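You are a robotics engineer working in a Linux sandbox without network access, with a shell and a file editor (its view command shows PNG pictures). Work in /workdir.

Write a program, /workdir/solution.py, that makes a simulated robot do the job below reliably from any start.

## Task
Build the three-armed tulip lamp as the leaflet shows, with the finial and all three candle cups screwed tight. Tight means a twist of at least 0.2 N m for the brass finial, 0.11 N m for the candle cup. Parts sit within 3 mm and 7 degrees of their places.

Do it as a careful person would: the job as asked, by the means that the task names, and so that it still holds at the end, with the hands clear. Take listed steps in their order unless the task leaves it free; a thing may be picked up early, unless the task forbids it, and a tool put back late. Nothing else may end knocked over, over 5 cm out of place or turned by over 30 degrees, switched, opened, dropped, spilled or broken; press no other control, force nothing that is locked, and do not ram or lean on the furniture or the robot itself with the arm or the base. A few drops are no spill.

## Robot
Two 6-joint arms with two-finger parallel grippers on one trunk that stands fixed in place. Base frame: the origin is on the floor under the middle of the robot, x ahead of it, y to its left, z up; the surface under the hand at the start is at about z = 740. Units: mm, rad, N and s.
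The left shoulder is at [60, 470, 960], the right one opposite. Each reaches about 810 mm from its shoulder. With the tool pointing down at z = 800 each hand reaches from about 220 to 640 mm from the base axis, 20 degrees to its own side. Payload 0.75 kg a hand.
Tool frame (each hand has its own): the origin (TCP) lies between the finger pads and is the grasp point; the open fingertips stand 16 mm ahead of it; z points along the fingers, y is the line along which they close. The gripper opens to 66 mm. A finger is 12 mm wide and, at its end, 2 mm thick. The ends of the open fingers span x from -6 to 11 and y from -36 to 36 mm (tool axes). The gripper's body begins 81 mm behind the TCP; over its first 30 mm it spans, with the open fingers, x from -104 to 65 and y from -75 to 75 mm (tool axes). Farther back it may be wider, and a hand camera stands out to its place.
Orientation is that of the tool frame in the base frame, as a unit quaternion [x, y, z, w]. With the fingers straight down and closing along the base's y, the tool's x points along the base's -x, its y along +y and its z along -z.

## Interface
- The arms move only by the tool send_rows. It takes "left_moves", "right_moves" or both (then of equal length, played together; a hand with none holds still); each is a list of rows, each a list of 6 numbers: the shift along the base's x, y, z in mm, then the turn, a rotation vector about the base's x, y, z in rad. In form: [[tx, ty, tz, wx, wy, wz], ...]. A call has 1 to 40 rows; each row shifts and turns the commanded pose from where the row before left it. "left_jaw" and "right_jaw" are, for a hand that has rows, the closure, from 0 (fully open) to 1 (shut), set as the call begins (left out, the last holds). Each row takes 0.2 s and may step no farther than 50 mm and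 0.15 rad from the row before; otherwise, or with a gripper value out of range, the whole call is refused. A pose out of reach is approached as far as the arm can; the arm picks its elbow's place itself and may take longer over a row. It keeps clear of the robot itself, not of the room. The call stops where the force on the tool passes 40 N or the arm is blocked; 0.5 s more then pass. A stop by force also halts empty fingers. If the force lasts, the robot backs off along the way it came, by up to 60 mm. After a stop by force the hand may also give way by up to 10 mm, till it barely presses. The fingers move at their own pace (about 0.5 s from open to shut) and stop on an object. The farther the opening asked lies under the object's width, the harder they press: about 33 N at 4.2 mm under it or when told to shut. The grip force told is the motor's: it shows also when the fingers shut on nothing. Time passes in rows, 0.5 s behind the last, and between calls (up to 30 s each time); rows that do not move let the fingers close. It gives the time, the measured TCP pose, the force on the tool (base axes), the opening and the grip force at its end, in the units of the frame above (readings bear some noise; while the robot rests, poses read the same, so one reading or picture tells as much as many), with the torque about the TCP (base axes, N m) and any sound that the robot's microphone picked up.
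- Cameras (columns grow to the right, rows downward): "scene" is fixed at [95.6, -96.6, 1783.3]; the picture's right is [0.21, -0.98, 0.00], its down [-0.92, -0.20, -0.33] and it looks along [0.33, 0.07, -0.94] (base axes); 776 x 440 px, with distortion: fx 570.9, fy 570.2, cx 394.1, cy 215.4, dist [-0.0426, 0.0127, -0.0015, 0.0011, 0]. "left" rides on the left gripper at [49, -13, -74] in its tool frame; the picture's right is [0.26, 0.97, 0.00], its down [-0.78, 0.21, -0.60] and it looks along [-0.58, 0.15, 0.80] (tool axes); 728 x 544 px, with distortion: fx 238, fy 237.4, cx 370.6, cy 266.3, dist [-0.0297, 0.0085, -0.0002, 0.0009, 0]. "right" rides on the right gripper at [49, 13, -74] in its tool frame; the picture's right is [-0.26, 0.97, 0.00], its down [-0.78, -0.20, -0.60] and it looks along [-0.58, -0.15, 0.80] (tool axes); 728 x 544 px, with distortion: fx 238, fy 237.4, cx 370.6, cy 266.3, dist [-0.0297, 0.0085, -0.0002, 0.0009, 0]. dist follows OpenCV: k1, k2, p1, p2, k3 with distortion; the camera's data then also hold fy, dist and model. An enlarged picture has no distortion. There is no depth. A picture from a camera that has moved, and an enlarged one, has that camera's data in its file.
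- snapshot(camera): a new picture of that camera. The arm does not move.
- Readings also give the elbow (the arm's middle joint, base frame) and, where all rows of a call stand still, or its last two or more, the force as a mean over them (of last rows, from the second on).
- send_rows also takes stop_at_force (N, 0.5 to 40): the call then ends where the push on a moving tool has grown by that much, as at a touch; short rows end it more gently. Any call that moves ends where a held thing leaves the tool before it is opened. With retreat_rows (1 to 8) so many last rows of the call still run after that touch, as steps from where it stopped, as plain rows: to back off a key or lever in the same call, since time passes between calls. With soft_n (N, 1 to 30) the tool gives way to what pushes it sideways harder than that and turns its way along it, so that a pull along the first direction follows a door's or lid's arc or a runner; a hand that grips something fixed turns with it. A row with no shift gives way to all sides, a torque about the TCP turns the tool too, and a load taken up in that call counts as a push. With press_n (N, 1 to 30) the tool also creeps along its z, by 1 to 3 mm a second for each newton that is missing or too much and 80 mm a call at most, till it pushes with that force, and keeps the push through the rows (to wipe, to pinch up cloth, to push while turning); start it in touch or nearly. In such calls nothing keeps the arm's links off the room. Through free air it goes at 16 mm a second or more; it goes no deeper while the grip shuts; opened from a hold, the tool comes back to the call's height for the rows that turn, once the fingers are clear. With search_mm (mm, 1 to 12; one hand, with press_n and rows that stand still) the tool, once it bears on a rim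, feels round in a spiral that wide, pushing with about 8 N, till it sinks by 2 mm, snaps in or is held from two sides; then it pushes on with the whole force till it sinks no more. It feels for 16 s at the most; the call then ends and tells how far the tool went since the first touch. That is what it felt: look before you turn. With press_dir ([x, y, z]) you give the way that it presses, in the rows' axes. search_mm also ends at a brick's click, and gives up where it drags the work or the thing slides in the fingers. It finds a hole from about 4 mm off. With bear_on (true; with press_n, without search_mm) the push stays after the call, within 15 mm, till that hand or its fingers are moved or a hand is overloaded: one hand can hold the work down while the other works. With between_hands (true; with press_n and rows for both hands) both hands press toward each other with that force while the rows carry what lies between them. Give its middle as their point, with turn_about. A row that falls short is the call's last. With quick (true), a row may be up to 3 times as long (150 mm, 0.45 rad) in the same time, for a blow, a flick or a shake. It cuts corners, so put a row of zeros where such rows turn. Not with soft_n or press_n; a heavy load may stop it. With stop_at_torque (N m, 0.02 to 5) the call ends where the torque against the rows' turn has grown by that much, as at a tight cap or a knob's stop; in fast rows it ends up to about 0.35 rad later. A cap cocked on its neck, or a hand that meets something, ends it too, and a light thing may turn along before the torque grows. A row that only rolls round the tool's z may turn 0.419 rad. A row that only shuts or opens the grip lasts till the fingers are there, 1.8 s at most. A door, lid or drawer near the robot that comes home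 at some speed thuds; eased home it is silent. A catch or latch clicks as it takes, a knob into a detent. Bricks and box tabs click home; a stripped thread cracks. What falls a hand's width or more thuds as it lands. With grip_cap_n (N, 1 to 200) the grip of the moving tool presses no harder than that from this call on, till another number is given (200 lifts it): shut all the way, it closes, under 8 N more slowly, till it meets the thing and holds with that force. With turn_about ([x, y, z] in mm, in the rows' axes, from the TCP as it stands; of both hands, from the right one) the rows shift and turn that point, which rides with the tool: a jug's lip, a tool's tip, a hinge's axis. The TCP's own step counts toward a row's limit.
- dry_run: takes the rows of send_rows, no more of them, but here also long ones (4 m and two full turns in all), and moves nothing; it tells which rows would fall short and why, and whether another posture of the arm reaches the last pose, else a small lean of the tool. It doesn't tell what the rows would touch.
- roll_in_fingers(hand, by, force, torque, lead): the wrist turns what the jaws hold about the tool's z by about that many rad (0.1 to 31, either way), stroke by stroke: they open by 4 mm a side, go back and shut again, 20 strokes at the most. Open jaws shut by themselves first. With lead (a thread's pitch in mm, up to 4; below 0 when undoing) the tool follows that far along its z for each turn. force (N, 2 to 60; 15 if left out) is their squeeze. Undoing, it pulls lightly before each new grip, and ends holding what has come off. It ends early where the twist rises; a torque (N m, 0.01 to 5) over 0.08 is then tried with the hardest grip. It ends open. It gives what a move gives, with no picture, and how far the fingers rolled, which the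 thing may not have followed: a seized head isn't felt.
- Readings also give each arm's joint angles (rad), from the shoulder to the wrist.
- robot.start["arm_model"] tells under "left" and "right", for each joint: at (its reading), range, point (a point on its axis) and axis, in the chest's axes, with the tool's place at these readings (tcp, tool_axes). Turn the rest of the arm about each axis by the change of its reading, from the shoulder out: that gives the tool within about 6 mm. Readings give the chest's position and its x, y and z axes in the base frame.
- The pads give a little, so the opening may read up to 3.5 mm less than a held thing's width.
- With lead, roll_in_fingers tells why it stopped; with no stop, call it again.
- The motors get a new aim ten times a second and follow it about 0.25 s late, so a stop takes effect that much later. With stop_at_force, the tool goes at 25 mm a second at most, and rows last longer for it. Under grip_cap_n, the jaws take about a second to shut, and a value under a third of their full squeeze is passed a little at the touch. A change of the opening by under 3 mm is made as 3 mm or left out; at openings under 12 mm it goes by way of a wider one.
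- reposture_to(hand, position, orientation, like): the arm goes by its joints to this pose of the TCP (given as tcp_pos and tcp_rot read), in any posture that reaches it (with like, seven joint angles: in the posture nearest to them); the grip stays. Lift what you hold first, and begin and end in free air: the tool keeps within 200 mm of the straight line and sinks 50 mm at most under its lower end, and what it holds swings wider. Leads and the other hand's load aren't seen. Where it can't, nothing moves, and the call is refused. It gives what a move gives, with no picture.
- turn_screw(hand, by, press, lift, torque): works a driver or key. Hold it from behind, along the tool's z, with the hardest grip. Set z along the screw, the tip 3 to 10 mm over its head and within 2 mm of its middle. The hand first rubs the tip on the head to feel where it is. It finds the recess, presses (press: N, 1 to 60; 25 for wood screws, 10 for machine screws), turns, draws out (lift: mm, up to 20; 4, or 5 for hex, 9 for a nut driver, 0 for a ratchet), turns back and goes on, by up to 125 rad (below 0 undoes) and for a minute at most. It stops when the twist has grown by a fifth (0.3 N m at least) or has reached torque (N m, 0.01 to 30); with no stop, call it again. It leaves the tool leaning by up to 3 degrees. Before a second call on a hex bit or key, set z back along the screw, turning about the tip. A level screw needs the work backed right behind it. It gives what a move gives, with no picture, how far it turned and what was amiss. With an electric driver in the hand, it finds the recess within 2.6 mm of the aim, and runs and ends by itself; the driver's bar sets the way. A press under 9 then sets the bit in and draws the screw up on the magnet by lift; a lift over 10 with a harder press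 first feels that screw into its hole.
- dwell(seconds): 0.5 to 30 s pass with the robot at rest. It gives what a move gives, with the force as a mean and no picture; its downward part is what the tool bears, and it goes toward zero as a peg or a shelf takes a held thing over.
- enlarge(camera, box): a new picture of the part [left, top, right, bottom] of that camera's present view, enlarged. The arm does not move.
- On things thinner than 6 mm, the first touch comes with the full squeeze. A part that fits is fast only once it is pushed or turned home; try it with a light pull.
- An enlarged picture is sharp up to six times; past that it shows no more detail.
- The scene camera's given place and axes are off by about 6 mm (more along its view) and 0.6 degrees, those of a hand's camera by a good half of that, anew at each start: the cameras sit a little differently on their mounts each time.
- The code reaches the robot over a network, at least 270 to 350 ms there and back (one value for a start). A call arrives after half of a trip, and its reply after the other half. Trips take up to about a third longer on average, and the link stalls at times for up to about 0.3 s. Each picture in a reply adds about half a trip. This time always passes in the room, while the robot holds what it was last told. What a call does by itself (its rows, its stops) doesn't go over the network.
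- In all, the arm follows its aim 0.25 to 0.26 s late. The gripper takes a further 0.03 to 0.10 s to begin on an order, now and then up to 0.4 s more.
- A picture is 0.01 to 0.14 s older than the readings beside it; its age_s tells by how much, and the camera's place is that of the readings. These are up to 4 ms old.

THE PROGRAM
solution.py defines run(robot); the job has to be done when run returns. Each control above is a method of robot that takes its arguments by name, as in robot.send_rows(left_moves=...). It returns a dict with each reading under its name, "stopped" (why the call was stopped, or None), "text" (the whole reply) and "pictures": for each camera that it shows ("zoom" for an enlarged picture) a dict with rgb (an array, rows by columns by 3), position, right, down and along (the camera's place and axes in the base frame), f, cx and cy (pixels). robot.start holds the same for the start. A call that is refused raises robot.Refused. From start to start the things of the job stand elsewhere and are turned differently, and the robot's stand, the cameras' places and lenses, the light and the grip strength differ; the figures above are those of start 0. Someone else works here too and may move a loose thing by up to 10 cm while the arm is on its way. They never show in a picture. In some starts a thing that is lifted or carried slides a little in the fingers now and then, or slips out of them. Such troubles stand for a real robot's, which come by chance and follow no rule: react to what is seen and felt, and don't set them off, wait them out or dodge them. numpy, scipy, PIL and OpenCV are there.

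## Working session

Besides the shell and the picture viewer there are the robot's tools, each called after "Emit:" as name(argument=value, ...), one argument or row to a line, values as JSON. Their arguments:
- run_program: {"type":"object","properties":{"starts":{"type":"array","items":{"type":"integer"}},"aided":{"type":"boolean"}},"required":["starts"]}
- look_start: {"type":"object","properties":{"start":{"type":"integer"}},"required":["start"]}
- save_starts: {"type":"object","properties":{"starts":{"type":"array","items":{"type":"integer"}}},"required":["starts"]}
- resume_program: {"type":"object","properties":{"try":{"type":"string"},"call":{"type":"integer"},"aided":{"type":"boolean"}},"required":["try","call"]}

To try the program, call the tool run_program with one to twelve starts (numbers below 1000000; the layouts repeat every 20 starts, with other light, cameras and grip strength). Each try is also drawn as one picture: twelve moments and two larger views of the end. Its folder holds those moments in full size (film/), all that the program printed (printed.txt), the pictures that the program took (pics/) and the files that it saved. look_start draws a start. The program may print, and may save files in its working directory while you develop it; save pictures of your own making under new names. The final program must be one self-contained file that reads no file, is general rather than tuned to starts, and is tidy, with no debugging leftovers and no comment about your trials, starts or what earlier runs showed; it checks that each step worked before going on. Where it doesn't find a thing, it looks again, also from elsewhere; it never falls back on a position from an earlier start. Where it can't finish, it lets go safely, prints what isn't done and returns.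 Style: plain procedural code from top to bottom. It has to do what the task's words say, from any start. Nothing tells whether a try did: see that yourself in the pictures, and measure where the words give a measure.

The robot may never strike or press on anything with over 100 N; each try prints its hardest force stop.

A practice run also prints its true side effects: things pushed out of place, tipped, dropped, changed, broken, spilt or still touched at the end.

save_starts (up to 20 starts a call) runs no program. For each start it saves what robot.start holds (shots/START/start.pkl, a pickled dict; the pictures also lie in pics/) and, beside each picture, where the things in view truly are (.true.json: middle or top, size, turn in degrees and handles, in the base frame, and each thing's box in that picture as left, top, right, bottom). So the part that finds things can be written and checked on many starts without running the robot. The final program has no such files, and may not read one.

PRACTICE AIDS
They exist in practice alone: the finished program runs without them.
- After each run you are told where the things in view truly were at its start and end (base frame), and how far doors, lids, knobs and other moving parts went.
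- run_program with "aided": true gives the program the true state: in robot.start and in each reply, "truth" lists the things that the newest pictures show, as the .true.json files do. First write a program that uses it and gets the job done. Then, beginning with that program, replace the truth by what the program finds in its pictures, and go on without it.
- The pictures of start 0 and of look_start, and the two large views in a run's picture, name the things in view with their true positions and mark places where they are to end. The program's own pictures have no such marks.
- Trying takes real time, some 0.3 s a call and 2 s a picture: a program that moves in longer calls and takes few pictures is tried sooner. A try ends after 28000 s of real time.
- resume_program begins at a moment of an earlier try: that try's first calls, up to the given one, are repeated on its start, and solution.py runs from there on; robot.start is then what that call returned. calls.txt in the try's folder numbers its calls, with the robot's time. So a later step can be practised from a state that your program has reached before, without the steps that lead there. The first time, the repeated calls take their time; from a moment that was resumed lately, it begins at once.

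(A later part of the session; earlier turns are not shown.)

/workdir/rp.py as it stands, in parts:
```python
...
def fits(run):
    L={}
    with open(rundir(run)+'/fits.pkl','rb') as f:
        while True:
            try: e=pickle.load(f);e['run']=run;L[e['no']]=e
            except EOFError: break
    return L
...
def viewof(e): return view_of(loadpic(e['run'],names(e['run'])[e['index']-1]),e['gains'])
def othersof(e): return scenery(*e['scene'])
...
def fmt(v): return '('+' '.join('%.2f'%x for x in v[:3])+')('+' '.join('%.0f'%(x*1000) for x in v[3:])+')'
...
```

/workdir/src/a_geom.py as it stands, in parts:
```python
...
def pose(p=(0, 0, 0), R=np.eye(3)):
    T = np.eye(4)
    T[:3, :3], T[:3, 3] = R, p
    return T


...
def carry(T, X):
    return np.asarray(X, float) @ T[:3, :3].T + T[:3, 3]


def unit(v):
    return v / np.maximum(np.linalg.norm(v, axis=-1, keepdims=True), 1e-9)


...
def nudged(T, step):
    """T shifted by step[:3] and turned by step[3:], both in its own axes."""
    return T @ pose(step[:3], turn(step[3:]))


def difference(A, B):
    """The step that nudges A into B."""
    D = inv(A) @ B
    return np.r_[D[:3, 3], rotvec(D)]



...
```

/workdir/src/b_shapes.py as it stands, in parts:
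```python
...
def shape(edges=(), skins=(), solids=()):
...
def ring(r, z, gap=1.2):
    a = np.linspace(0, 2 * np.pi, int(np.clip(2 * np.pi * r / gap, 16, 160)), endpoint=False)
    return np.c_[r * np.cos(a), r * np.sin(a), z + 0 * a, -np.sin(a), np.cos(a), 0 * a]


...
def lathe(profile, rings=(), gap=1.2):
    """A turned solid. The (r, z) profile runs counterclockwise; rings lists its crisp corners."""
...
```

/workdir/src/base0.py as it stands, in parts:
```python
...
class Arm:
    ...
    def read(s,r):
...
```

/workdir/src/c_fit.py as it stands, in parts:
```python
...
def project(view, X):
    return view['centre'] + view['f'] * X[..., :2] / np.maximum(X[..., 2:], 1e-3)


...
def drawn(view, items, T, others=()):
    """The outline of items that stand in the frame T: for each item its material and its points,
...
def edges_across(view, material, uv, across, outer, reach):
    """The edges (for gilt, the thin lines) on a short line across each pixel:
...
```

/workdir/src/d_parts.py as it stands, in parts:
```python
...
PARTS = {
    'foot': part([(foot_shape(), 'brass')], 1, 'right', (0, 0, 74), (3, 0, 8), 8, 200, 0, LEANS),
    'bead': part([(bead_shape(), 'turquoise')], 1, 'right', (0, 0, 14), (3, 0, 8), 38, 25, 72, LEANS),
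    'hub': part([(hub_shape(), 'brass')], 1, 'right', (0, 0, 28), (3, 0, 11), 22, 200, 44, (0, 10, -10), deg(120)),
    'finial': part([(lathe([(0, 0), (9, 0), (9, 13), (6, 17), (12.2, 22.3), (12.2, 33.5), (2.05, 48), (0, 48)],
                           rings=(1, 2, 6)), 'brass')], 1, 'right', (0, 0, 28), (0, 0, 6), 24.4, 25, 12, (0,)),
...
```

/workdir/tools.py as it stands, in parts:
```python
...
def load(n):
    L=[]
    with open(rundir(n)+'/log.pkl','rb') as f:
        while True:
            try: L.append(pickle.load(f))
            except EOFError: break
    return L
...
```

```bash
cd /workdir && cat sf.py rp.py tools.py; ls runs; ls runs/* | head -50
```

```text
# usage: sf.py RUN START no no ...   -> v/a.png
import sys,glob,cv2
from tools import sheet,rundir
d=rundir((int(sys.argv[1]),int(sys.argv[2]))) if sys.argv[2]!='-' else rundir(int(sys.argv[1]))
nos=[]
for a in sys.argv[3:]:
    if '-' in a: x,y=a.split('-');nos+=list(range(int(x),int(y)+1))
    else: nos.append(int(a))
fs=[glob.glob(d+'/fits/%04d_*'%n) for n in nos]
sheet([cv2.imread(f[0]) for f in fs if f],'v/a.png',4 if len(nos)<=8 else 5,1 if len(nos)<=8 else 0.85)
# offline replay of fits
from tools import *
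from dev import loadpic
import sys,functools
exec(''.join(open('/workdir/src/'+n+'.py').read() for n in ('a_geom','b_shapes','c_fit','d_parts','e_arm','f_see','g_plan','h_job')))
@functools.lru_cache(None)
def fits(run):
    L={}
    with open(rundir(run)+'/fits.pkl','rb') as f:
        while True:
            try: e=pickle.load(f);e['run']=run;L[e['no']]=e
            except EOFError: break
    return L
@functools.lru_cache(None)
def names(run): return sorted([os.path.basename(f)[:-4] for f in pics(run) if not os.path.basename(f).startswith('000_')],key=lambda n:int(n.split('_')[0]))
def viewof(e): return view_of(loadpic(e['run'],names(e['run'])[e['index']-1]),e['gains'])
def othersof(e): return scenery(*e['scene'])
def refit(e,v=None,doubt=None):
    p=PARTS[e['kind']];return best_fit(v or viewof(e),p['items'],p['middle'],e['expected'],e['doubt'] if doubt is None else doubt,othersof(e))
def fmt(v): return '('+' '.join('%.2f'%x for x in v[:3])+')('+' '.join('%.0f'%(x*1000) for x in v[3:])+')'
def over(view,items,T,others,label='',size=440,pad=20):
    im=np.clip(view['image'][...,::-1],0,255).astype(np.uint8)
    d=drawn(view,items,T,others)
    if not d: return cv2.resize(im,(size,size*3//4))
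    uv=np.vstack([project(view,carry(T,X)) for _,X,_,_ in d])
    lo=np.maximum(uv.min(0)-pad,0).astype(int);hi=np.minimum(uv.max(0)+pad,view['size']).astype(int)
    k=size/(hi-lo).max();im=cv2.resize(im[lo[1]:hi[1],lo[0]:hi[0]],None,fx=k,fy=k,interpolation=cv2.INTER_CUBIC)
    for m,X,N,outer in d:
        uv=project(view,carry(T,X));o,s=edges_across(view,m,uv,unit((N@T[:3,:3].T)[:,:2]),outer,3)
        for p,g in zip(uv,(s*np.exp(-0.5*(o/1.2)**2)).max(1)):
            cv2.circle(im,tuple(int(x) for x in np.rint(((p-lo+0.5)*k-0.5)*16)),15,(255,0,0) if g>0.2 else (0,0,255),-1,cv2.LINE_AA,4)
    out=np.zeros((size,size,3),np.uint8);im=im[::-1,::-1][:size,:size];out[:im.shape[0],:im.shape[1]]=im
    cv2.putText(out,label,(2,13),0,0.45,(0,255,255),1);return out
def showfits(run,nos,out='v/a.png',cols=5,scale=0.9):
    fs=[glob.glob(rundir(run)+'/fits/%04d_*'%n) for n in nos]
    sheet([cv2.imread(f[0]) for f in fs if f],out,cols,scale)
import pickle,glob,numpy as np,cv2,json,os
from scipy.spatial.transform import Rotation as Rot
np.set_printoptions(suppress=True,linewidth=220,precision=3)
def rundir(n):
    return glob.glob('/workdir/runs/%03d_*'%n)[0]
def load(n):
    L=[]
    with open(rundir(n)+'/log.pkl','rb') as f:
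        while True:
            try: L.append(pickle.load(f))
            except EOFError: break
    return L
def fk(m,q):
    R=np.eye(3);p=np.zeros(3)
    for i in range(7):
        a=np.array(m['axis'][i]);
        if not a.any(): continue
        a=a/np.linalg.norm(a)
        Ri=Rot.from_rotvec(a*(q[i]-m['at'][i])).as_matrix(); c=np.array(m['point'][i])
        p=p+R@(c-Ri@c); R=R@Ri
    return R@np.array(m['tcp'])+p+[0,0,960], R@np.array(m['tool_axes']).T
J6=[0,1,3,4,5,6]
class Kin:
    def __init__(s,m):
        s.at=np.array(m['at'])[J6]; s.pt=np.array(m['point'])[J6]+[0,0,960]; a=np.array(m['axis'])[J6]; s.ax=a/np.linalg.norm(a,axis=1)[:,None]
        s.tcp=np.array(m['tcp'])+[0,0,960]; s.R0=Rot.from_matrix(np.array(m['tool_axes']).T).as_matrix()
    def fk(s,q):
        R=np.eye(3);p=np.zeros(3);A=[];C=[]
        for i in range(6):
            A.append(R@s.ax[i]);C.append(R@s.pt[i]+p)
            Ri=cv2.Rodrigues(s.ax[i]*(q[i]-s.at[i]))[0]
            p=p+R@(s.pt[i]-Ri@s.pt[i]);R=R@Ri
        P=R@s.tcp+p;A=np.array(A);C=np.array(C)
        return P,R@s.R0,np.vstack([np.cross(A,P-C).T,A.T])
    def ik(s,P,R,q):
        q=np.array(q,float)
        for it in range(30):
            p,r,J=s.fk(q)
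            e=np.r_[P-p,Rot.from_matrix(R@r.T).as_rotvec()]
            dq=np.linalg.solve(J,e); q+=dq*min(1,0.3/max(1e-9,abs(dq).max()))
            if abs(dq).max()<1e-7: break
        return q
def plot(series,fn,w=1300,h=150):
    """series: list of panels; each panel a list of (x,y) or y arrays"""
    cols=[(200,0,0),(0,0,220),(0,150,0),(0,140,200),(160,0,160),(90,90,90)]
    out=[]
    for pn in series:
        im=np.full((h,w,3),255,np.uint8)
        pn=[(np.arange(len(s)),np.asarray(s,float)) if not isinstance(s,tuple) else (np.asarray(s[0],float),np.asarray(s[1],float)) for s in pn]
        xs=np.concatenate([s[0] for s in pn]);ys=np.concatenate([s[1] for s in pn])
        x0,x1,y0,y1=np.nanmin(xs),np.nanmax(xs),np.nanmin(ys),np.nanmax(ys)+1e-9
        X=lambda x:(60+(x-x0)/(x1-x0+1e-9)*(w-70)).astype(int);Y=lambda y:(h-12-(y-y0)/(y1-y0)*(h-24)).astype(int)
        for v in np.linspace(y0,y1,5):
            yy=int(Y(np.array(v)));cv2.line(im,(60,yy),(w,yy),(220,220,220));cv2.putText(im,'%.3g'%v,(0,yy+4),0,0.4,(0,0,0))
        for v in np.linspace(x0,x1,11):
            xx=int(X(np.array(v)));cv2.line(im,(xx,0),(xx,h),(220,220,220));cv2.putText(im,'%.4g'%v,(xx-10,h-1),0,0.35,(0,0,0))
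        for s,c in zip(pn,cols):
            ok=np.isfinite(s[1]);pts=np.c_[X(s[0][ok]),Y(s[1][ok])].astype(np.int32)
            cv2.polylines(im,[pts],False,c,1)
            for p in pts: cv2.circle(im,tuple(map(int,p)),1,c,-1)
        out.append(im)
    cv2.imwrite(fn,np.vstack(out))
def sheet(files,out,cols=2,scale=1.0,rot=False):
    ims=[cv2.imread(f) if isinstance(f,str) else f for f in files]
    if rot: ims=[np.ascontiguousarray(i[::-1,::-1]) for i in ims]
    if scale!=1: ims=[cv2.resize(i,None,fx=scale,fy=scale,interpolation=cv2.INTER_AREA if scale<1 else cv2.INTER_CUBIC) for i in ims]
    h=max(i.shape[0] for i in ims);w=max(i.shape[1] for i in ims)
    rows=(len(ims)+cols-1)//cols
    S=np.zeros((rows*h,cols*w,3),np.uint8)
    for k,(i,f) in enumerate(zip(ims,files)):
        i=i.copy()
        if isinstance(f,str): cv2.putText(i,os.path.basename(f)[:-4],(3,14),0,0.5,(0,255,255),1)
        S[k//cols*h:k//cols*h+i.shape[0],k%cols*w:k%cols*w+i.shape[1]]=i
    cv2.imwrite(out,S)
def pics(n,pat='*'): return sorted(glob.glob(rundir(n)+'/pics/'+pat+'.png'))
def rundir(n):
    if isinstance(n,str): return '/workdir/runs/'+n
    if isinstance(n,tuple): return glob.glob('/workdir/runs/%03d_*start%d'%n)[0]
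    return sorted(glob.glob('/workdir/runs/%03d_*'%n))[0]
002_start1
003_start5
004_start0
005_start0
006_start1
006_start22
007_start17
008_start17
009_start0
009_start20
010_start0
011_start0
011_start3
012_start0
runs/002_start1:
pics

runs/003_start5:
calls.txt
film
film.png
leaf.png
leaf1.png
leaf2.png
leaf3.png
leaf4.png
pics
printed.txt
solution.py

runs/004_start0:
calls.txt
film
film.png
log.pkl
pics
printed.txt
solution.py

runs/005_start0:
calls.txt
film
film.png
log.pkl
pics
printed.txt
solution.py

runs/006_start1:
calls.txt
film
film.png
log.pkl
pics
printed.txt
solution.py

runs/006_start22:
calls.txt
film
film.png
log.pkl
pics
printed.txt
```

View /workdir/start0/pics/000_scene.png

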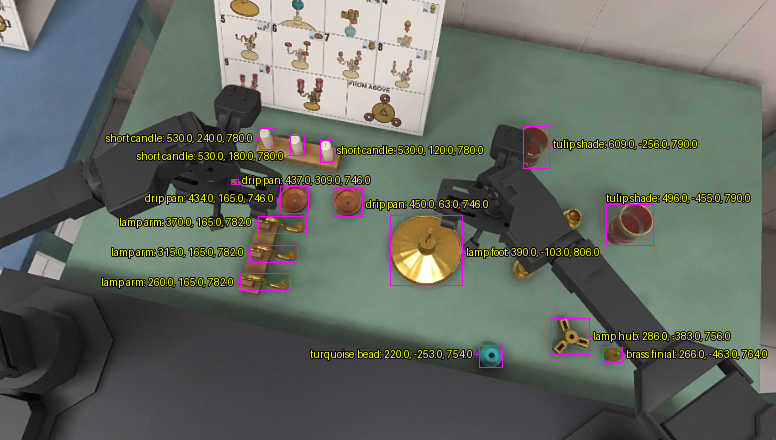

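```bash
cd /workdir && grep -n "shade" runs/012_start0/dev.txt | head -60; python3 sf.py 12 0 109 131 135 143 145 147 162
```

```text
114:[55 115s]    fit#100 55 shade confirm z1.0 sh0.56 n249 su0.9 (1.01 -1.52 -2.85)(-13 5 0)
115:[55 115s]    fit#101 55 shade confirm z1.0 sh0.56 n249 su0.9 (1.17 -1.78 -2.87)(-13 5 0)
116:[55 115s]    fit#102 55 shade confirm z1.0 sh0.56 n249 su0.9 (1.59 -2.33 -2.84)(-13 5 0)
117:[55 115s]    fit#103 55 shade confirm z1.0 sh0.56 n249 su0.9 (-0.38 -0.10 -2.86)(-13 5 -0)
118:[55 115s]    fit#104 55 shade confirm z1.0 sh0.56 n249 su0.9 (2.53 -3.28 -2.86)(-13 5 1)
119:[55 115s]    fit#105 55 shade confirm z1.0 sh0.56 n249 su0.9 (2.18 -3.09 -2.88)(-13 5 1)
120:[55 115s]    fit#106 55 shade confirm z1.0 sh0.56 n249 su0.9 (2.56 -3.64 -2.85)(-13 5 1)
121:[55 115s]    fit#107 55 shade confirm z1.0 sh0.56 n249 su0.9 (0.10 -0.40 -2.87)(-13 5 -0)
122:[55 115s]    fit#108 55 shade confirm z1.0 sh0.47 n436 su0.5 (0.77 -0.22 -0.40)(-5 7 1)
123:[56 115s]    fit#109 56 shade confirm z4.6 sh0.49 n434 su1.9 (-2.78 0.75 2.17)(-4 14 -1)
124:[56 115s]    fit#110 56 shade confirm z1.0 sh0.56 n249 su0.9 (2.89 -4.20 -2.76)(-13 5 1)
125:[56 115s]    fit#111 56 shade confirm z1.0 sh0.56 n249 su0.9 (3.34 -5.50 -2.77)(-13 5 1)
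126:[56 115s]    fit#112 56 shade confirm z1.0 sh0.47 n436 su0.5 (-1.10 -0.48 -0.30)(-5 7 -0)
127:[57 115s]    fit#113 57 shade confirm z4.6 sh0.48 n435 su1.9 (-4.89 0.52 2.17)(-4 14 -2)
128:[57 115s]    fit#114 57 shade confirm z1.0 sh0.47 n436 su0.5 (2.56 -0.05 -0.28)(-5 7 1)
129:[58 115s]    fit#115 58 shade confirm z4.6 sh0.48 n435 su1.9 (-1.40 1.00 2.18)(-4 14 -1)
145:[63 129s]    fit#130 63 shade confirm z1.0 sh0.59 n470 su0.5 (4.69 0.78 -0.90)(1 7 0)
146:[64 129s]    fit#131 64 shade confirm z4.9 sh0.45 n464 su2.0 (1.92 0.54 2.65)(-6 12 -0)
147:[64 129s]    fit#132 64 shade confirm z1.0 sh0.59 n470 su0.5 (2.32 0.93 -1.07)(0 7 0)
148:[65 129s]    fit#133 65 shade confirm z4.9 sh0.45 n464 su2.0 (-0.24 0.83 2.34)(-6 12 -0)
149:[65 129s]    fit#134 65 shade confirm z1.0 sh0.65 n481 su0.7 (0.02 -0.62 0.50)(-13 2 0)
150:[66 129s]    fit#135 66 shade confirm z4.9 sh0.47 n482 su1.9 (-1.79 2.69 3.22)(-3 10 -0)
151:[66 129s]    fit#136 66 shade confirm z1.0 sh0.65 n481 su0.7 (2.96 -2.08 0.37)(-13 2 0)
152:[67 129s]    fit#137 67 shade confirm z4.9 sh0.47 n482 su1.9 (1.29 1.37 3.23)(-3 10 0)
158:[70 141s]    fit#142 70 shade confirm z1.0 sh0.55 n385 su0.7 (-1.04 1.03 1.55)(-4 10 -0)
159:[71 141s]    fit#143 71 shade confirm z4.8 sh0.53 n380 su2.3 (-1.36 5.10 4.66)(4 11 -0)
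160:[71 141s]    fit#144 71 shade confirm z1.0 sh0.50 n445 su0.4 (0.08 -1.01 1.43)(-0 5 -0)
161:[72 141s]    fit#145 72 shade confirm z4.9 sh0.54 n449 su1.7 (-1.29 -0.26 1.92)(0 14 0)
162:[72 141s]    fit#146 72 shade confirm z1.0 sh0.64 n334 su0.6 (2.17 -1.07 0.20)(-5 -7 -0)
163:[73 141s]    fit#147 73 shade confirm z4.9 sh0.49 n334 su0.9 (1.50 -0.57 1.11)(-5 -4 -0)
164:[73 141s]    fit#148 73 shade confirm z1.0 sh0.64 n334 su0.6 (-1.90 1.24 0.30)(-5 -7 -0)
165:[74 141s]    fit#149 74 shade confirm z4.9 sh0.49 n334 su0.8 (-2.47 1.57 1.09)(-5 -4 -0)
167:[76 151s]    fit#150 76 shade review z1.0 sh0.63 n338 su1.6 (0.49 -2.64 -1.84)(-9 -13 1)
170:[76 151s]    fit#153 76 shade review z1.0 sh0.53 n336 su0.6 (-0.73 0.14 -0.11)(4 7 0)
171:[76 151s]    fit#154 76 shade confirm z1.0 sh0.45 n401 su1.8 (-13.41 -32.84 2.15)(-1 9 -1)
172:[77 151s]    fit#155 77 shade confirm z3.4 sh0.12 n409 su0.7 (1.29 0.73 1.61)(3 1 0)
173:[77 151s]    fit#156 77 shade confirm z1.0 sh0.45 n401 su1.7 (-13.20 -32.18 2.25)(-1 9 -1)
174:[78 151s]    fit#157 78 shade confirm z3.4 sh0.12 n398 su0.6 (-4.32 -2.53 -0.98)(-4 -1 -0)
175:[78 151s]    fit#158 78 shade confirm z1.0 sh0.45 n401 su2.0 (-7.41 -41.01 2.35)(-1 8 -1)
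176:[79 151s]    fit#159 79 shade confirm z3.3 sh0.12 n407 su0.9 (7.04 -7.30 1.51)(1 6 -0)
177:[79 151s]    fit#160 79 shade confirm z1.0 sh0.24 n357 su1.4 (2.14 3.48 -2.39)(21 -12 0)
178:[79 151s]    fit#161 79 shade confirm z1.0 sh0.45 n400 su0.7 (-1.11 -3.51 2.49)(-1 8 -0)
179:[80 151s]    fit#162 80 shade confirm z3.8 sh0.42 n413 su1.6 (-0.45 -4.03 2.75)(-8 7 -0)
180:[80 151s]    fit#163 80 shade confirm z1.0 sh0.45 n401 su1.8 (-13.17 -32.83 2.55)(-1 8 -1)
181:[81 151s]    fit#164 81 shade confirm z3.4 sh0.12 n398 su0.8 (-4.31 -3.43 -0.64)(-7 -2 -0)
182:[81 151s]    fit#165 81 shade confirm z1.0 sh0.45 n400 su1.7 (-12.49 -32.27 2.69)(-1 8 -1)
183:[82 151s]    fit#166 82 shade confirm z3.4 sh0.12 n402 su0.9 (-3.51 -1.09 -2.27)(-2 -0 -0)
184:[82 151s]    fit#167 82 shade confirm z1.0 sh0.24 n356 su1.4 (3.00 4.15 -2.01)(21 -13 0)
185:[82 151s]    fit#168 82 shade confirm z1.0 sh0.45 n401 su2.0 (-6.44 -40.39 3.01)(-1 7 -1)
186:[83 151s]    fit#169 83 shade confirm z3.3 sh0.12 n407 su0.9 (8.15 -6.16 1.51)(-0 6 -0)
187:[83 151s]    fit#170 83 shade confirm z1.0 sh0.45 n400 su0.7 (0.74 -5.44 3.12)(-1 7 -0)
188:[84 151s]    fit#171 84 shade confirm z3.8 sh0.42 n413 su1.6 (1.21 -5.54 2.86)(-8 7 -0)
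189:[84 151s]    fit#172 84 shade confirm z1.0 sh0.45 n400 su0.7 (-2.06 -4.59 3.21)(-1 7 -0)
190:[85 151s]    fit#173 85 shade confirm z3.8 sh0.42 n413 su1.6 (-1.51 -4.81 2.97)(-8 6 -0)
195:[87 168s]    fit#177 87 shade review z1.0 sh0.55 n476 su1.5 (-1.33 -1.16 1.93)(-6 5 -2)
198:[87 168s]    fit#180 87 shade confirm z1.0 sh0.58 n157 su1.0 (-1.36 -1.57 2.64)(9 13 -0)
204:[89 178s]    fit#185 89 shade confirm z1.0 sh0.54 n205 su1.2 (1.55 0.37 -4.41)(6 12 -0)
205:[89 178s]    fit#186 89 shade confirm z1.0 sh0.54 n205 su1.2 (1.60 1.30 -4.37)(6 12 -0)
206:[89 178s]    fit#187 89 shade confirm z1.0 sh0.54 n205 su1.2 (1.49 0.04 -4.41)(6 12 -0)
207:[89 178s]    fit#188 89 shade confirm z1.0 sh0.54 n205 su1.2 (2.30 1.86 -4.40)(6 12 -0)
```

View /workdir/v/a.png

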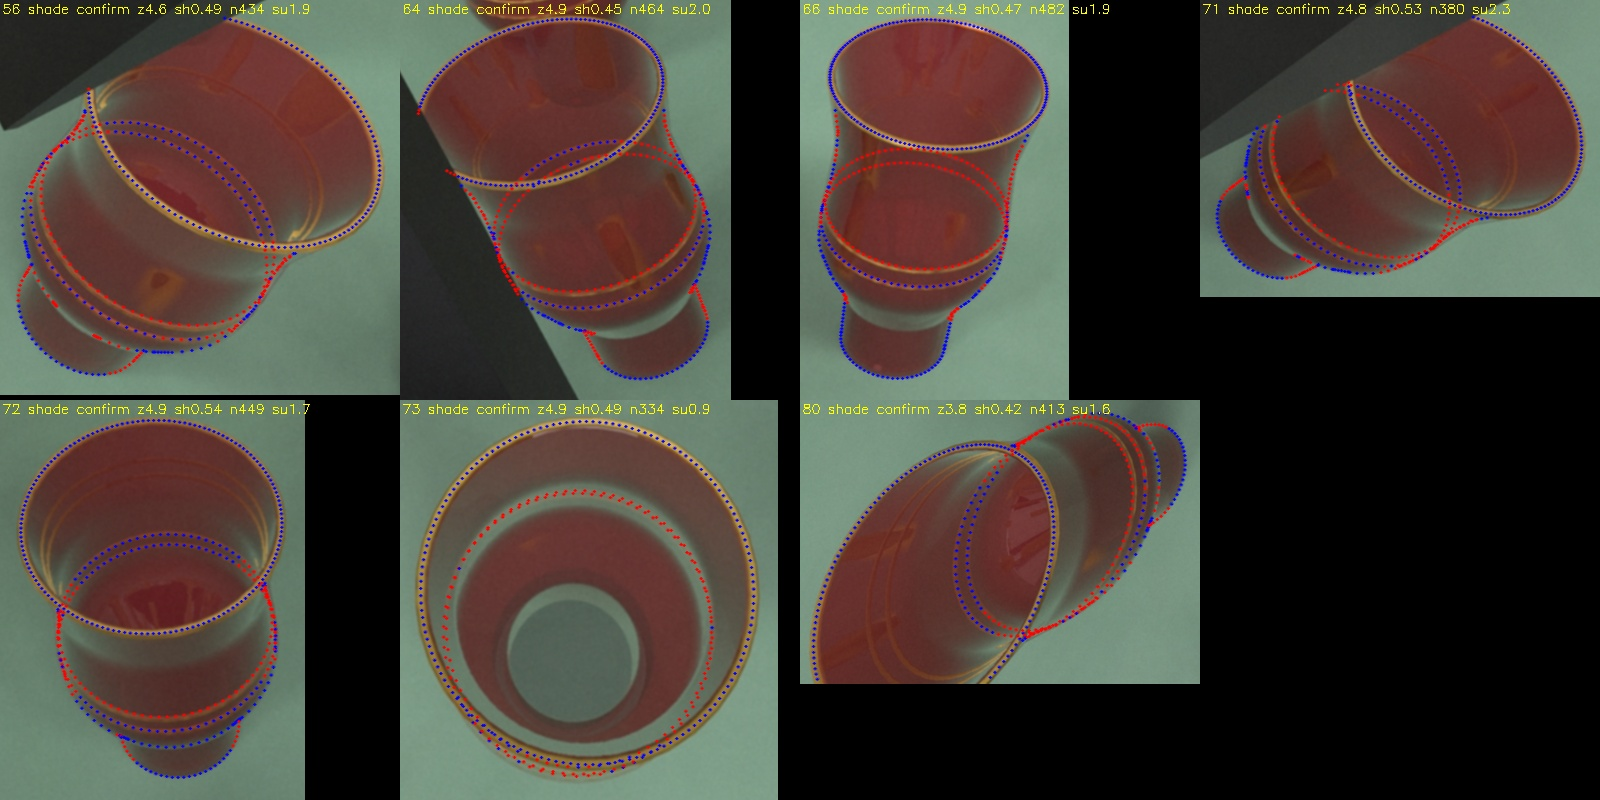

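```bash
cd /workdir && python3 - <<'E'
import json,glob
for f in sorted(glob.glob('shots/0/*.true.json'))+sorted(glob.glob('shots/0/pics/*.true.json')):
    d=json.load(open(f))
    print(f)
    for t in (d if isinstance(d,list) else d.get('things',d)):
        print('  ',t)
E
```

```text
shots/0/pics/000_left.true.json
   {'name': 'lamp foot', 'centre': [390.0, -103.0, 806.0], 'size': [136.0, 136.0, 132.0], 'yaw': -58.0, 'tilt': 0, 'foot_top_z': [740.0, 872.0], 'box': [89, 86, 224, 192]}
   {'name': 'turquoise bead', 'centre': [220.0, -253.0, 754.0], 'size': [38.0, 38.0, 28.0], 'yaw': -97.0, 'tilt': 0, 'foot_top_z': [740.0, 768.0]}
   {'name': 'lamp hub', 'centre': [286.0, -383.0, 756.0], 'size': [67.0, 58.0, 32.0], 'yaw': -64.0, 'tilt': 0, 'foot_top_z': [740.0, 772.0]}
   {'name': 'lamp arm', 'centre': [260.0, 165.0, 782.0], 'size': [90.0, 18.0, 53.0], 'yaw': -90.0, 'tilt': 1, 'foot_top_z': [756.0, 809.0], 'box': [331, 64, 410, 98]}
   {'name': 'drip pan', 'centre': [450.0, 63.0, 746.0], 'size': [54.0, 54.0, 12.0], 'yaw': -98.0, 'tilt': 0, 'foot_top_z': [740.0, 752.0], 'box': [269, 189, 304, 221]}
   {'name': 'short candle', 'centre': [530.0, 240.0, 780.0], 'size': [20.0, 20.0, 70.0], 'yaw': -90.0, 'tilt': 0, 'foot_top_z': [745.0, 815.0], 'box': [374, 260, 386, 286]}
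   {'name': 'tulip shade', 'centre': [609.0, -256.0, 790.0], 'size': [59.0, 59.0, 100.0], 'yaw': -112.0, 'tilt': 0, 'foot_top_z': [740.0, 840.0]}
   {'name': 'lamp arm', 'centre': [315.0, 165.0, 782.0], 'size': [90.0, 18.0, 53.0], 'yaw': -90.0, 'tilt': 1, 'foot_top_z': [756.0, 809.0], 'box': [326, 121, 397, 148]}
   {'name': 'drip pan', 'centre': [434.0, 165.0, 746.0], 'size': [54.0, 54.0, 12.0], 'yaw': -91.0, 'tilt': 0, 'foot_top_z': [740.0, 752.0], 'box': [333, 191, 366, 223]}
   {'name': 'short candle', 'centre': [530.0, 180.0, 780.0], 'size': [20.0, 20.0, 70.0], 'yaw': -90.0, 'tilt': 0, 'foot_top_z': [745.0, 815.0], 'box': [341, 255, 354, 281]}
   {'name': 'tulip shade', 'centre': [484.0, -261.0, 790.0], 'size': [59.0, 59.0, 100.0], 'yaw': -59.0, 'tilt': 0, 'foot_top_z': [740.0, 840.0], 'box': [-8, 172, 99, 223]}
   {'name': 'lamp arm', 'centre': [370.0, 165.0, 782.0], 'size': [90.0, 18.0, 53.0], 'yaw': -90.0, 'tilt': 1, 'foot_top_z': [756.0, 809.0], 'box': [322, 165, 386, 189]}
   {'name': 'drip pan', 'centre': [437.0, 309.0, 746.0], 'size': [54.0, 54.0, 12.0], 'yaw': -114.0, 'tilt': 0, 'foot_top_z': [740.0, 752.0], 'box': [413, 211, 444, 239]}
   {'name': 'short candle', 'centre': [530.0, 120.0, 780.0], 'size': [20.0, 20.0, 70.0], 'yaw': -90.0, 'tilt': 0, 'foot_top_z': [745.0, 815.0], 'box': [305, 249, 321, 276]}
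   {'name': 'tulip shade', 'centre': [496.0, -455.0, 790.0], 'size': [59.0, 59.0, 100.0], 'yaw': -88.0, 'tilt': 0, 'foot_top_z': [740.0, 840.0]}
   {'name': 'brass finial', 'centre': [266.0, -463.0, 764.0], 'size': [25.0, 25.0, 48.0], 'yaw': -77.0, 'tilt': 0, 'foot_top_z': [740.0, 788.0]}
shots/0/pics/000_right.true.json
   {'name': 'lamp foot', 'centre': [390.0, -103.0, 806.0], 'size': [136.0, 136.0, 132.0], 'yaw': -58.0, 'tilt': 0, 'foot_top_z': [740.0, 872.0], 'box': [366, 46, 488, 185]}
   {'name': 'turquoise bead', 'centre': [220.0, -253.0, 754.0], 'size': [38.0, 38.0, 28.0], 'yaw': -97.0, 'tilt': 0, 'foot_top_z': [740.0, 768.0], 'box': [185, -14, 232, 7]}
   {'name': 'lamp hub', 'centre': [286.0, -383.0, 756.0], 'size': [67.0, 58.0, 32.0], 'yaw': -64.0, 'tilt': 0, 'foot_top_z': [740.0, 772.0], 'box': [108, 75, 188, 149]}
   {'name': 'lamp arm', 'centre': [260.0, 165.0, 782.0], 'size': [90.0, 18.0, 53.0], 'yaw': -90.0, 'tilt': 1, 'foot_top_z': [756.0, 809.0]}
   {'name': 'drip pan', 'centre': [450.0, 63.0, 746.0], 'size': [54.0, 54.0, 12.0], 'yaw': -98.0, 'tilt': 0, 'foot_top_z': [740.0, 752.0], 'box': [547, 101, 603, 155]}
   {'name': 'short candle', 'centre': [530.0, 240.0, 780.0], 'size': [20.0, 20.0, 70.0], 'yaw': -90.0, 'tilt': 0, 'foot_top_z': [745.0, 815.0], 'box': [722, 137, 754, 162]}
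   {'name': 'tulip shade', 'centre': [609.0, -256.0, 790.0], 'size': [59.0, 59.0, 100.0], 'yaw': -112.0, 'tilt': 0, 'foot_top_z': [740.0, 840.0], 'box': [346, 280, 386, 345]}
   {'name': 'lamp arm', 'centre': [315.0, 165.0, 782.0], 'size': [90.0, 18.0, 53.0], 'yaw': -90.0, 'tilt': 1, 'foot_top_z': [756.0, 809.0]}
   {'name': 'drip pan', 'centre': [434.0, 165.0, 746.0], 'size': [54.0, 54.0, 12.0], 'yaw': -91.0, 'tilt': 0, 'foot_top_z': [740.0, 752.0], 'box': [649, 36, 729, 107]}
   {'name': 'short candle', 'centre': [530.0, 180.0, 780.0], 'size': [20.0, 20.0, 70.0], 'yaw': -90.0, 'tilt': 0, 'foot_top_z': [745.0, 815.0], 'box': [663, 156, 736, 182]}
   {'name': 'tulip shade', 'centre': [484.0, -261.0, 790.0], 'size': [59.0, 59.0, 100.0], 'yaw': -59.0, 'tilt': 0, 'foot_top_z': [740.0, 840.0], 'box': [300, 221, 351, 293]}
   {'name': 'lamp arm', 'centre': [370.0, 165.0, 782.0], 'size': [90.0, 18.0, 53.0], 'yaw': -90.0, 'tilt': 1, 'foot_top_z': [756.0, 809.0], 'box': [692, -29, 768, 9]}
   {'name': 'drip pan', 'centre': [437.0, 309.0, 746.0], 'size': [54.0, 54.0, 12.0], 'yaw': -114.0, 'tilt': 0, 'foot_top_z': [740.0, 752.0]}
   {'name': 'short candle', 'centre': [530.0, 120.0, 780.0], 'size': [20.0, 20.0, 70.0], 'yaw': -90.0, 'tilt': 0, 'foot_top_z': [745.0, 815.0], 'box': [609, 173, 664, 195]}
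   {'name': 'tulip shade', 'centre': [496.0, -455.0, 790.0], 'size': [59.0, 59.0, 100.0], 'yaw': -88.0, 'tilt': 0, 'foot_top_z': [740.0, 840.0], 'box': [210, 317, 226, 333]}
   {'name': 'brass finial', 'centre': [266.0, -463.0, 764.0], 'size': [25.0, 25.0, 48.0], 'yaw': -77.0, 'tilt': 0, 'foot_top_z': [740.0, 788.0], 'box': [38, 118, 98, 148]}
shots/0/pics/000_scene.true.json
   {'name': 'lamp foot', 'centre': [390.0, -103.0, 806.0], 'size': [136.0, 136.0, 132.0], 'yaw': -58.0, 'tilt': 0, 'foot_top_z': [740.0, 872.0], 'box': [390, 215, 462, 285]}
   {'name': 'turquoise bead', 'centre': [220.0, -253.0, 754.0], 'size': [38.0, 38.0, 28.0], 'yaw': -97.0, 'tilt': 0, 'foot_top_z': [740.0, 768.0], 'box': [479, 345, 502, 367]}
   {'name': 'lamp hub', 'centre': [286.0, -383.0, 756.0], 'size': [67.0, 58.0, 32.0], 'yaw': -64.0, 'tilt': 0, 'foot_top_z': [740.0, 772.0], 'box': [551, 318, 589, 354]}
   {'name': 'lamp arm', 'centre': [260.0, 165.0, 782.0], 'size': [90.0, 18.0, 53.0], 'yaw': -90.0, 'tilt': 1, 'foot_top_z': [756.0, 809.0], 'box': [240, 273, 289, 290]}
   {'name': 'drip pan', 'centre': [450.0, 63.0, 746.0], 'size': [54.0, 54.0, 12.0], 'yaw': -98.0, 'tilt': 0, 'foot_top_z': [740.0, 752.0], 'box': [333, 188, 362, 216]}
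   {'name': 'short candle', 'centre': [530.0, 240.0, 780.0], 'size': [20.0, 20.0, 70.0], 'yaw': -90.0, 'tilt': 0, 'foot_top_z': [745.0, 815.0], 'box': [259, 128, 275, 149]}
   {'name': 'tulip shade', 'centre': [609.0, -256.0, 790.0], 'size': [59.0, 59.0, 100.0], 'yaw': -112.0, 'tilt': 0, 'foot_top_z': [740.0, 840.0], 'box': [523, 126, 549, 168]}
   {'name': 'lamp arm', 'centre': [315.0, 165.0, 782.0], 'size': [90.0, 18.0, 53.0], 'yaw': -90.0, 'tilt': 1, 'foot_top_z': [756.0, 809.0], 'box': [250, 245, 297, 262]}
   {'name': 'drip pan', 'centre': [434.0, 165.0, 746.0], 'size': [54.0, 54.0, 12.0], 'yaw': -91.0, 'tilt': 0, 'foot_top_z': [740.0, 752.0], 'box': [280, 186, 308, 213]}
   {'name': 'short candle', 'centre': [530.0, 180.0, 780.0], 'size': [20.0, 20.0, 70.0], 'yaw': -90.0, 'tilt': 0, 'foot_top_z': [745.0, 815.0], 'box': [290, 135, 304, 155]}
   {'name': 'tulip shade', 'centre': [484.0, -261.0, 790.0], 'size': [59.0, 59.0, 100.0], 'yaw': -59.0, 'tilt': 0, 'foot_top_z': [740.0, 840.0]}
   {'name': 'lamp arm', 'centre': [370.0, 165.0, 782.0], 'size': [90.0, 18.0, 53.0], 'yaw': -90.0, 'tilt': 1, 'foot_top_z': [756.0, 809.0], 'box': [258, 216, 306, 233]}
   {'name': 'drip pan', 'centre': [437.0, 309.0, 746.0], 'size': [54.0, 54.0, 12.0], 'yaw': -114.0, 'tilt': 0, 'foot_top_z': [740.0, 752.0], 'box': [231, 179, 238, 184]}
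   {'name': 'short candle', 'centre': [530.0, 120.0, 780.0], 'size': [20.0, 20.0, 70.0], 'yaw': -90.0, 'tilt': 0, 'foot_top_z': [745.0, 815.0], 'box': [320, 140, 333, 162]}
   {'name': 'tulip shade', 'centre': [496.0, -455.0, 790.0], 'size': [59.0, 59.0, 100.0], 'yaw': -88.0, 'tilt': 0, 'foot_top_z': [740.0, 840.0], 'box': [606, 204, 653, 245]}
   {'name': 'brass finial', 'centre': [266.0, -463.0, 764.0], 'size': [25.0, 25.0, 48.0], 'yaw': -77.0, 'tilt': 0, 'foot_top_z': [740.0, 788.0], 'box': [603, 347, 622, 362]}
```

```bash
cd /workdir && cat > t11.py <<'E'
from rp import *
from scipy.optimize import minimize
run=(12,0)
F=fits(run)
E=[F[n] for n in (109,131,135,143,145,147,162)]
V=[viewof(e) for e in E]; O=[othersof(e) for e in E]
def items_for(p):
    rr,rz,r1,z1,r2,z2,rn=p
    g=PARTS['shade']['items'][0][0]
    return [(shape([ring(rn,0)],solids=g['solids']),'glass',pose()),(shape([ring(rr,rz),ring(r1,z1,2),ring(r2,z2,2)]),'gilt',pose())]
# measure offsets per ring with pose from rim + neck only
p=np.array([28.5,99,27.4,50.5,26.5,56.5,17.1])
T=[e['result']['pose'] for e in E]
for it in range(4):
    rows=[];n=len(E)
    for i,(e,v,o) in enumerate(zip(E,V,O)):
        for k,(r,z,m,ir,iz) in enumerate([(p[0],p[1],'gilt',0,None),(p[2],p[3],'gilt',2,3),(p[4],p[5],'gilt',4,5),(p[6],0,'glass',6,None)]):
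            its=[(shape([ring(r,z)],solids=PARTS['shade']['items'][0][0]['solids'] if m=='glass' else ()),m,pose())]
            for material,X,N,outer in drawn(v,its,T[i],o):
                C,across=carry(T[i],X),unit((N@T[i][:3,:3].T)[:,:2])
                g=(np.c_[across,-(across*C[:,:2]).sum(1)/C[:,2]]*v['f']/C[:,2:])@T[i][:3,:3]
                sig=[5,3,2,1.5][it]
                off,st=edges_across(v,material,project(v,C),across,outer,int(2.5*sig+1))
                w=st*np.exp(-0.5*(off/sig)**2);tot=w.sum(1);d=(w*off).sum(1)/(tot+1e-9);W=np.sqrt(tot/(tot+0.2))
                A=np.zeros((len(X),7+6*n));A[:,7+6*i:13+6*i]=np.c_[g,np.cross(X,g)]
                A[:,ir]=(g[:,:2]*unit(X[:,:2])).sum(1)
                if iz: A[:,iz]=g[:,2]
                rows.append((A*W[:,None],d*W))
                if it==3: print(i,k,len(X),'met %.2f'%(st*np.exp(-0.5*(off/1.2)**2)).max(1).mean())
    A=np.vstack([a for a,b in rows]);b=np.concatenate([b for a,b in rows])
    reg=np.r_[np.full(7,0.01),np.tile([.01,.01,.01,10,10,1e6],n)]
    x=np.linalg.solve(A.T@A+np.diag(reg),A.T@b)
    p=p+x[:7];T=[nudged(t,x[7+6*i:13+6*i]) for i,t in enumerate(T)]
    print(p)
for e,t in zip(E,T): print(fmt(difference(e['expected'],t)))
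E
python3 t11.py
```

```text
[27.417 99.    26.457 50.802 26.202 56.183 16.042]
[27.454 99.    26.535 50.617 26.263 56.34  16.042]
[27.512 99.    26.64  50.738 26.309 56.483 16.042]
0 0 108 met 0.97
0 1 139 met 0.53
0 2 137 met 0.64
1 0 130 met 0.91
1 1 139 met 0.35
1 2 137 met 0.55
2 0 144 met 0.95
2 1 139 met 0.36
2 2 137 met 0.44
3 0 106 met 0.96
3 1 120 met 0.57
3 2 118 met 0.69
4 0 144 met 0.98
4 1 139 met 0.47
4 2 137 met 0.59
5 0 144 met 0.95
5 1 139 met 0.06
5 2 137 met 0.09
6 0 107 met 0.92
6 1 139 met 0.43
6 2 137 met 0.58
[27.551 99.    26.707 50.85  26.339 56.574 16.042]
(-6.56 1.55 7.43)(-4 6 -1)
(-3.23 -0.60 7.72)(-5 5 -0)
(-6.77 5.84 8.13)(-9 0 0)
(-2.34 9.68 10.42)(-2 6 -0)
(-5.17 0.02 8.57)(-1 6 0)
(2.39 -1.03 8.34)(-16 -25 -0)
(-1.03 -8.22 9.47)(-1 5 -0)
```

```bash
cd /workdir && python3 - <<'E'
import re
s=open('t11.py').read()
s=s.replace("p=np.array([28.5,99,27.4,50.5,26.5,56.5,17.1])","p=np.array([28.7,99.2,27.8,49.1,27.4,55,17.0])")
s=s.replace("solids=PARTS['shade']['items'][0][0]['solids'] if m=='glass' else ()","solids=lathe([(0,0),(r,0),(r,20),(24.3,35),(27.4,43),(27,100),(0,100)])['solids'] if m=='glass' else ()")
s=s.replace("reg=np.r_[np.full(7,0.01)","reg=np.r_[1e6,np.full(6,0.01)")
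s=s.replace("sig=[5,3,2,1.5][it]","sig=[6,4,3,2,1.5,1.5][it]").replace("range(4)","range(6)").replace("it==3","it==5")
open('t11.py','w').write(s)
E
python3 t11.py; grep -n "right error" runs/011_start0/dev.txt runs/012_start0/dev.txt; sed -n 95,215p runs/012_start0/dev.txt | grep -v shade | cut -c1-170
```

```text
[28.699 99.2   27.559 50.124 27.467 55.199 16.764]
[28.699 99.2   27.524 50.034 27.326 55.745 16.873]
[28.699 99.2   27.593 49.877 27.322 55.746 17.137]
[28.698 99.2   27.687 49.762 27.343 55.648 17.434]
[28.698 99.2   27.751 49.682 27.363 55.561 17.607]
0 0 112 met 0.96
0 1 145 met 0.53
0 2 143 met 0.66
0 3 47 met 0.53
1 0 134 met 0.88
1 1 145 met 0.36
1 2 143 met 0.55
1 3 48 met 0.64
2 0 150 met 0.94
2 1 145 met 0.38
2 2 143 met 0.46
2 3 49 met 0.73
3 0 110 met 0.93
3 1 125 met 0.58
3 2 122 met 0.71
3 3 48 met 0.59
4 0 150 met 0.97
4 1 145 met 0.47
4 2 143 met 0.61
4 3 45 met 0.56
5 0 150 met 0.96
5 1 145 met 0.07
5 2 143 met 0.10
6 0 111 met 0.89
6 1 145 met 0.44
6 2 143 met 0.60
6 3 46 met 0.48
[28.698 99.2   27.766 49.618 27.372 55.502 17.696]
(-0.96 0.35 0.15)(-4 12 -1)
(4.23 0.94 0.60)(-6 11 -0)
(0.82 1.14 1.11)(-4 9 -0)
(-0.63 2.48 1.86)(3 9 -0)
(0.49 -0.47 -0.45)(-1 11 0)
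(3.99 -1.86 -1.21)(-16 -26 -0)
(0.06 -2.36 0.43)(-6 5 -0)
runs/011_start0/dev.txt:182:[68 152s] right error (1 10 -9 -13 -58 75) (-10.1 -2.6 3.3) (-0.59 -0.54 -0.14)(1 -2 -0) friction (0.76 0.96 0.88 0.31 0.91 0.81) mount (1.05 3.97 0.17)(-1 1 6)
[50 115s]   move r 2 free (360.0 -200.0 960.0) miss (-2.78 -1.02 -1.16)(-6 6 2) F (-10 -8 -2)
[51 115s]    fit#82 51 cup confirm z1.0 sh0.34 n338 su3.0 (-37.65 56.58 4.89)(58 27 24)
[51 115s]    fit#83 51 hub confirm z1.0 sh0.27 n498 su2.1 (-5.11 -1.35 13.91)(56 -26 74)
[51 115s]    fit#84 51 finial confirm z1.0 sh0.33 n128 su1.7 (-28.21 -29.88 -0.84)(-23 6 4)
[52 115s]    fit#85 52 cup confirm z4.9 sh0.11 n405 su1.4 (-3.40 -2.30 1.50)(40 36 -26)
[52 115s]    fit#86 52 finial confirm z4.9 sh0.17 n130 su1.6 (-20.86 -26.26 3.34)(-7 22 -7)
[52 115s]    fit#87 52 foot confirm z1.0 sh0.65 n650 su1.4 (3.08 4.67 -3.78)(-36 42 -10)
[52 115s]    fit#88 52 cup confirm z1.0 sh0.35 n341 su0.7 (-4.42 -1.92 2.17)(26 16 -7)
[52 115s]    fit#89 52 hub confirm z1.0 sh0.29 n562 su2.9 (-2.76 -11.06 14.05)(58 -79 -170)
[53 115s]    fit#90 53 foot confirm z3.4 sh0.70 n647 su1.3 (1.74 4.59 -1.84)(-25 45 -13)
[53 115s]    fit#91 53 cup confirm z3.4 sh0.22 n392 su2.9 (-51.37 -11.56 -16.03)(-100 67 49)
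[53 115s]    fit#92 53 cup confirm z1.0 sh0.74 n412 su1.1 (1.13 -1.17 -3.38)(-17 -12 7)
[53 115s]    fit#93 53 finial confirm z1.0 sh0.47 n129 su1.1 (-2.49 1.80 7.44)(-20 -16 7)
[54 115s]    fit#94 54 cup confirm z4.7 sh0.79 n411 su1.0 (-0.66 -0.11 0.74)(-12 4 11)
[54 115s]    fit#95 54 finial confirm z4.7 sh0.26 n130 su0.5 (-1.21 1.43 1.10)(-0 -7 4)
[54 115s]    fit#96 54 cup confirm z1.0 sh0.64 n400 su0.9 (5.47 -4.36 -7.10)(-4 -3 -1)
[54 115s]    fit#97 54 finial confirm z1.0 sh0.48 n189 su2.0 (-12.32 8.86 17.51)(-12 -47 4)
[55 115s]    fit#98 55 cup confirm z4.8 sh0.85 n400 su0.7 (-0.22 -0.31 -0.37)(-8 2 3)
[55 115s]    fit#99 55 finial confirm z4.8 sh0.22 n190 su1.1 (1.07 3.41 -0.12)(-6 -15 9)
[59 129s]   move r 10 free (300.0 -330.0 960.0) miss (-0.33 -0.07 0.64)(2 -6 2) F (2 2 4)
[60 129s]    fit#116 60 cup review z1.0 sh0.75 n403 su2.4 (-7.62 5.96 -9.59)(-1 -16 78)
[60 129s]    fit#117 60 foot review z1.0 sh0.74 n492 su2.0 (1.88 -0.27 0.32)(1 2 -13)
[60 129s]    fit#118 60 cup review z1.0 sh0.69 n402 su2.4 (15.75 -3.36 -18.05)(1 23 -1)
[60 129s]    fit#119 60 bead confirm z1.0 sh0.79 n135 su0.7 (0.95 -0.55 4.45)(-6 -6 -0)
[61 129s]    fit#120 61 bead confirm z4.8 sh0.64 n179 su2.1 (1.61 0.23 2.86)(7 -19 -0)
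[61 129s]    fit#121 61 hub confirm z1.0 sh0.75 n565 su1.1 (-0.60 -0.75 -3.55)(-9 -3 -69)
[61 129s]    fit#122 61 finial confirm z1.0 sh0.46 n125 su0.8 (0.93 -0.24 -5.95)(-13 -10 0)
[61 129s]    fit#123 61 hub confirm z1.0 sh0.75 n566 su1.5 (0.20 -0.00 -3.57)(-9 -4 192)
[62 129s]    fit#124 62 hub confirm z4.8 sh0.66 n567 su1.0 (0.11 0.52 -0.14)(3 9 -6)
[62 129s]    fit#125 62 finial confirm z4.8 sh0.23 n128 su1.3 (0.63 1.24 -2.59)(-4 13 -0)
[62 129s]    fit#126 62 hub confirm z4.8 sh0.66 n567 su1.0 (0.87 1.29 -0.12)(3 9 -5)
[62 129s]    fit#127 62 finial confirm z1.0 sh0.80 n162 su0.7 (0.21 -3.71 -6.91)(-8 6 0)
[63 129s]    fit#128 63 finial confirm z4.8 sh0.53 n163 su0.5 (0.85 -0.23 -1.24)(4 5 -0)
[63 129s]    fit#129 63 cup confirm z1.0 sh0.59 n205 su1.2 (1.36 -2.97 -1.27)(-17 22 0)
[68 141s]   move r 14 free (480.0 -260.0 990.0) miss (0.69 -0.84 -1.01)(-2 5 0) F (-19 -9 -7)
[69 141s]    fit#138 69 cup review z1.0 sh0.74 n438 su1.7 (-1.83 -0.73 -9.82)(-6 25 -2)
[69 141s]    fit#139 69 cup review z1.0 sh0.72 n411 su2.1 (2.36 -7.02 -17.18)(-4 6 -1)
[69 141s]    fit#140 69 cup confirm z1.0 sh0.68 n402 su1.2 (-3.40 -9.74 -10.93)(7 13 0)
[70 141s]    fit#141 70 cup confirm z4.8 sh0.81 n401 su0.9 (0.55 0.37 2.07)(-6 8 -1)
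[75 151s]   move r 12 free (480.0 -460.0 990.9) miss (-0.77 0.79 -1.33)(6 2 -4) F (18 0 3)
[76 151s]    fit#151 76 cup review z1.0 sh0.73 n428 su2.1 (1.05 1.86 -11.86)(15 -9 0)
[76 151s]    fit#152 76 cup review z1.0 sh0.76 n416 su1.8 (-0.49 1.50 1.37)(6 6 -1)
[86 168s]   move r 23 free (300.0 -400.0 960.0) miss (-0.24 0.77 -1.03)(-0 0 7) F (1 0 6)
[87 168s]    fit#174 87 finial review z1.0 sh0.94 n108 su1.7 (-1.29 -3.35 -15.23)(-11 8 -0)
[87 168s]    fit#175 87 hub review z1.0 sh0.76 n606 su1.7 (0.20 1.05 -2.72)(20 1 8)
[87 168s]    fit#176 87 cup review z1.0 sh0.75 n416 su1.4 (2.19 -0.74 -6.58)(-5 -0 1)
[87 168s]    fit#178 87 bead review z1.0 sh0.62 n232 su1.1 (-1.21 1.34 -3.88)(-8 6 1)
[87 168s]    fit#179 87 cup review z1.0 sh0.70 n396 su2.6 (10.08 2.59 -11.64)(6 -48 0)
[88 178s]   move r 25 free (330.0 -480.0 960.0) miss (-0.24 -1.02 1.57)(-4 4 -8) F (-3 0 2)
[89 178s]    fit#181 89 finial review z1.0 sh0.93 n109 su1.6 (-2.79 -1.30 -12.47)(-7 10 0)
[89 178s]    fit#182 89 hub review z1.0 sh0.78 n408 su1.1 (0.15 0.73 -2.89)(11 0 -1)
[89 178s]    fit#183 89 cup review z1.0 sh0.77 n421 su1.5 (1.36 -0.67 -6.84)(-9 -12 0)
[89 178s]    fit#184 89 cup review z1.0 sh0.67 n398 su1.9 (7.57 2.61 -9.10)(23 -24 -0)
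```

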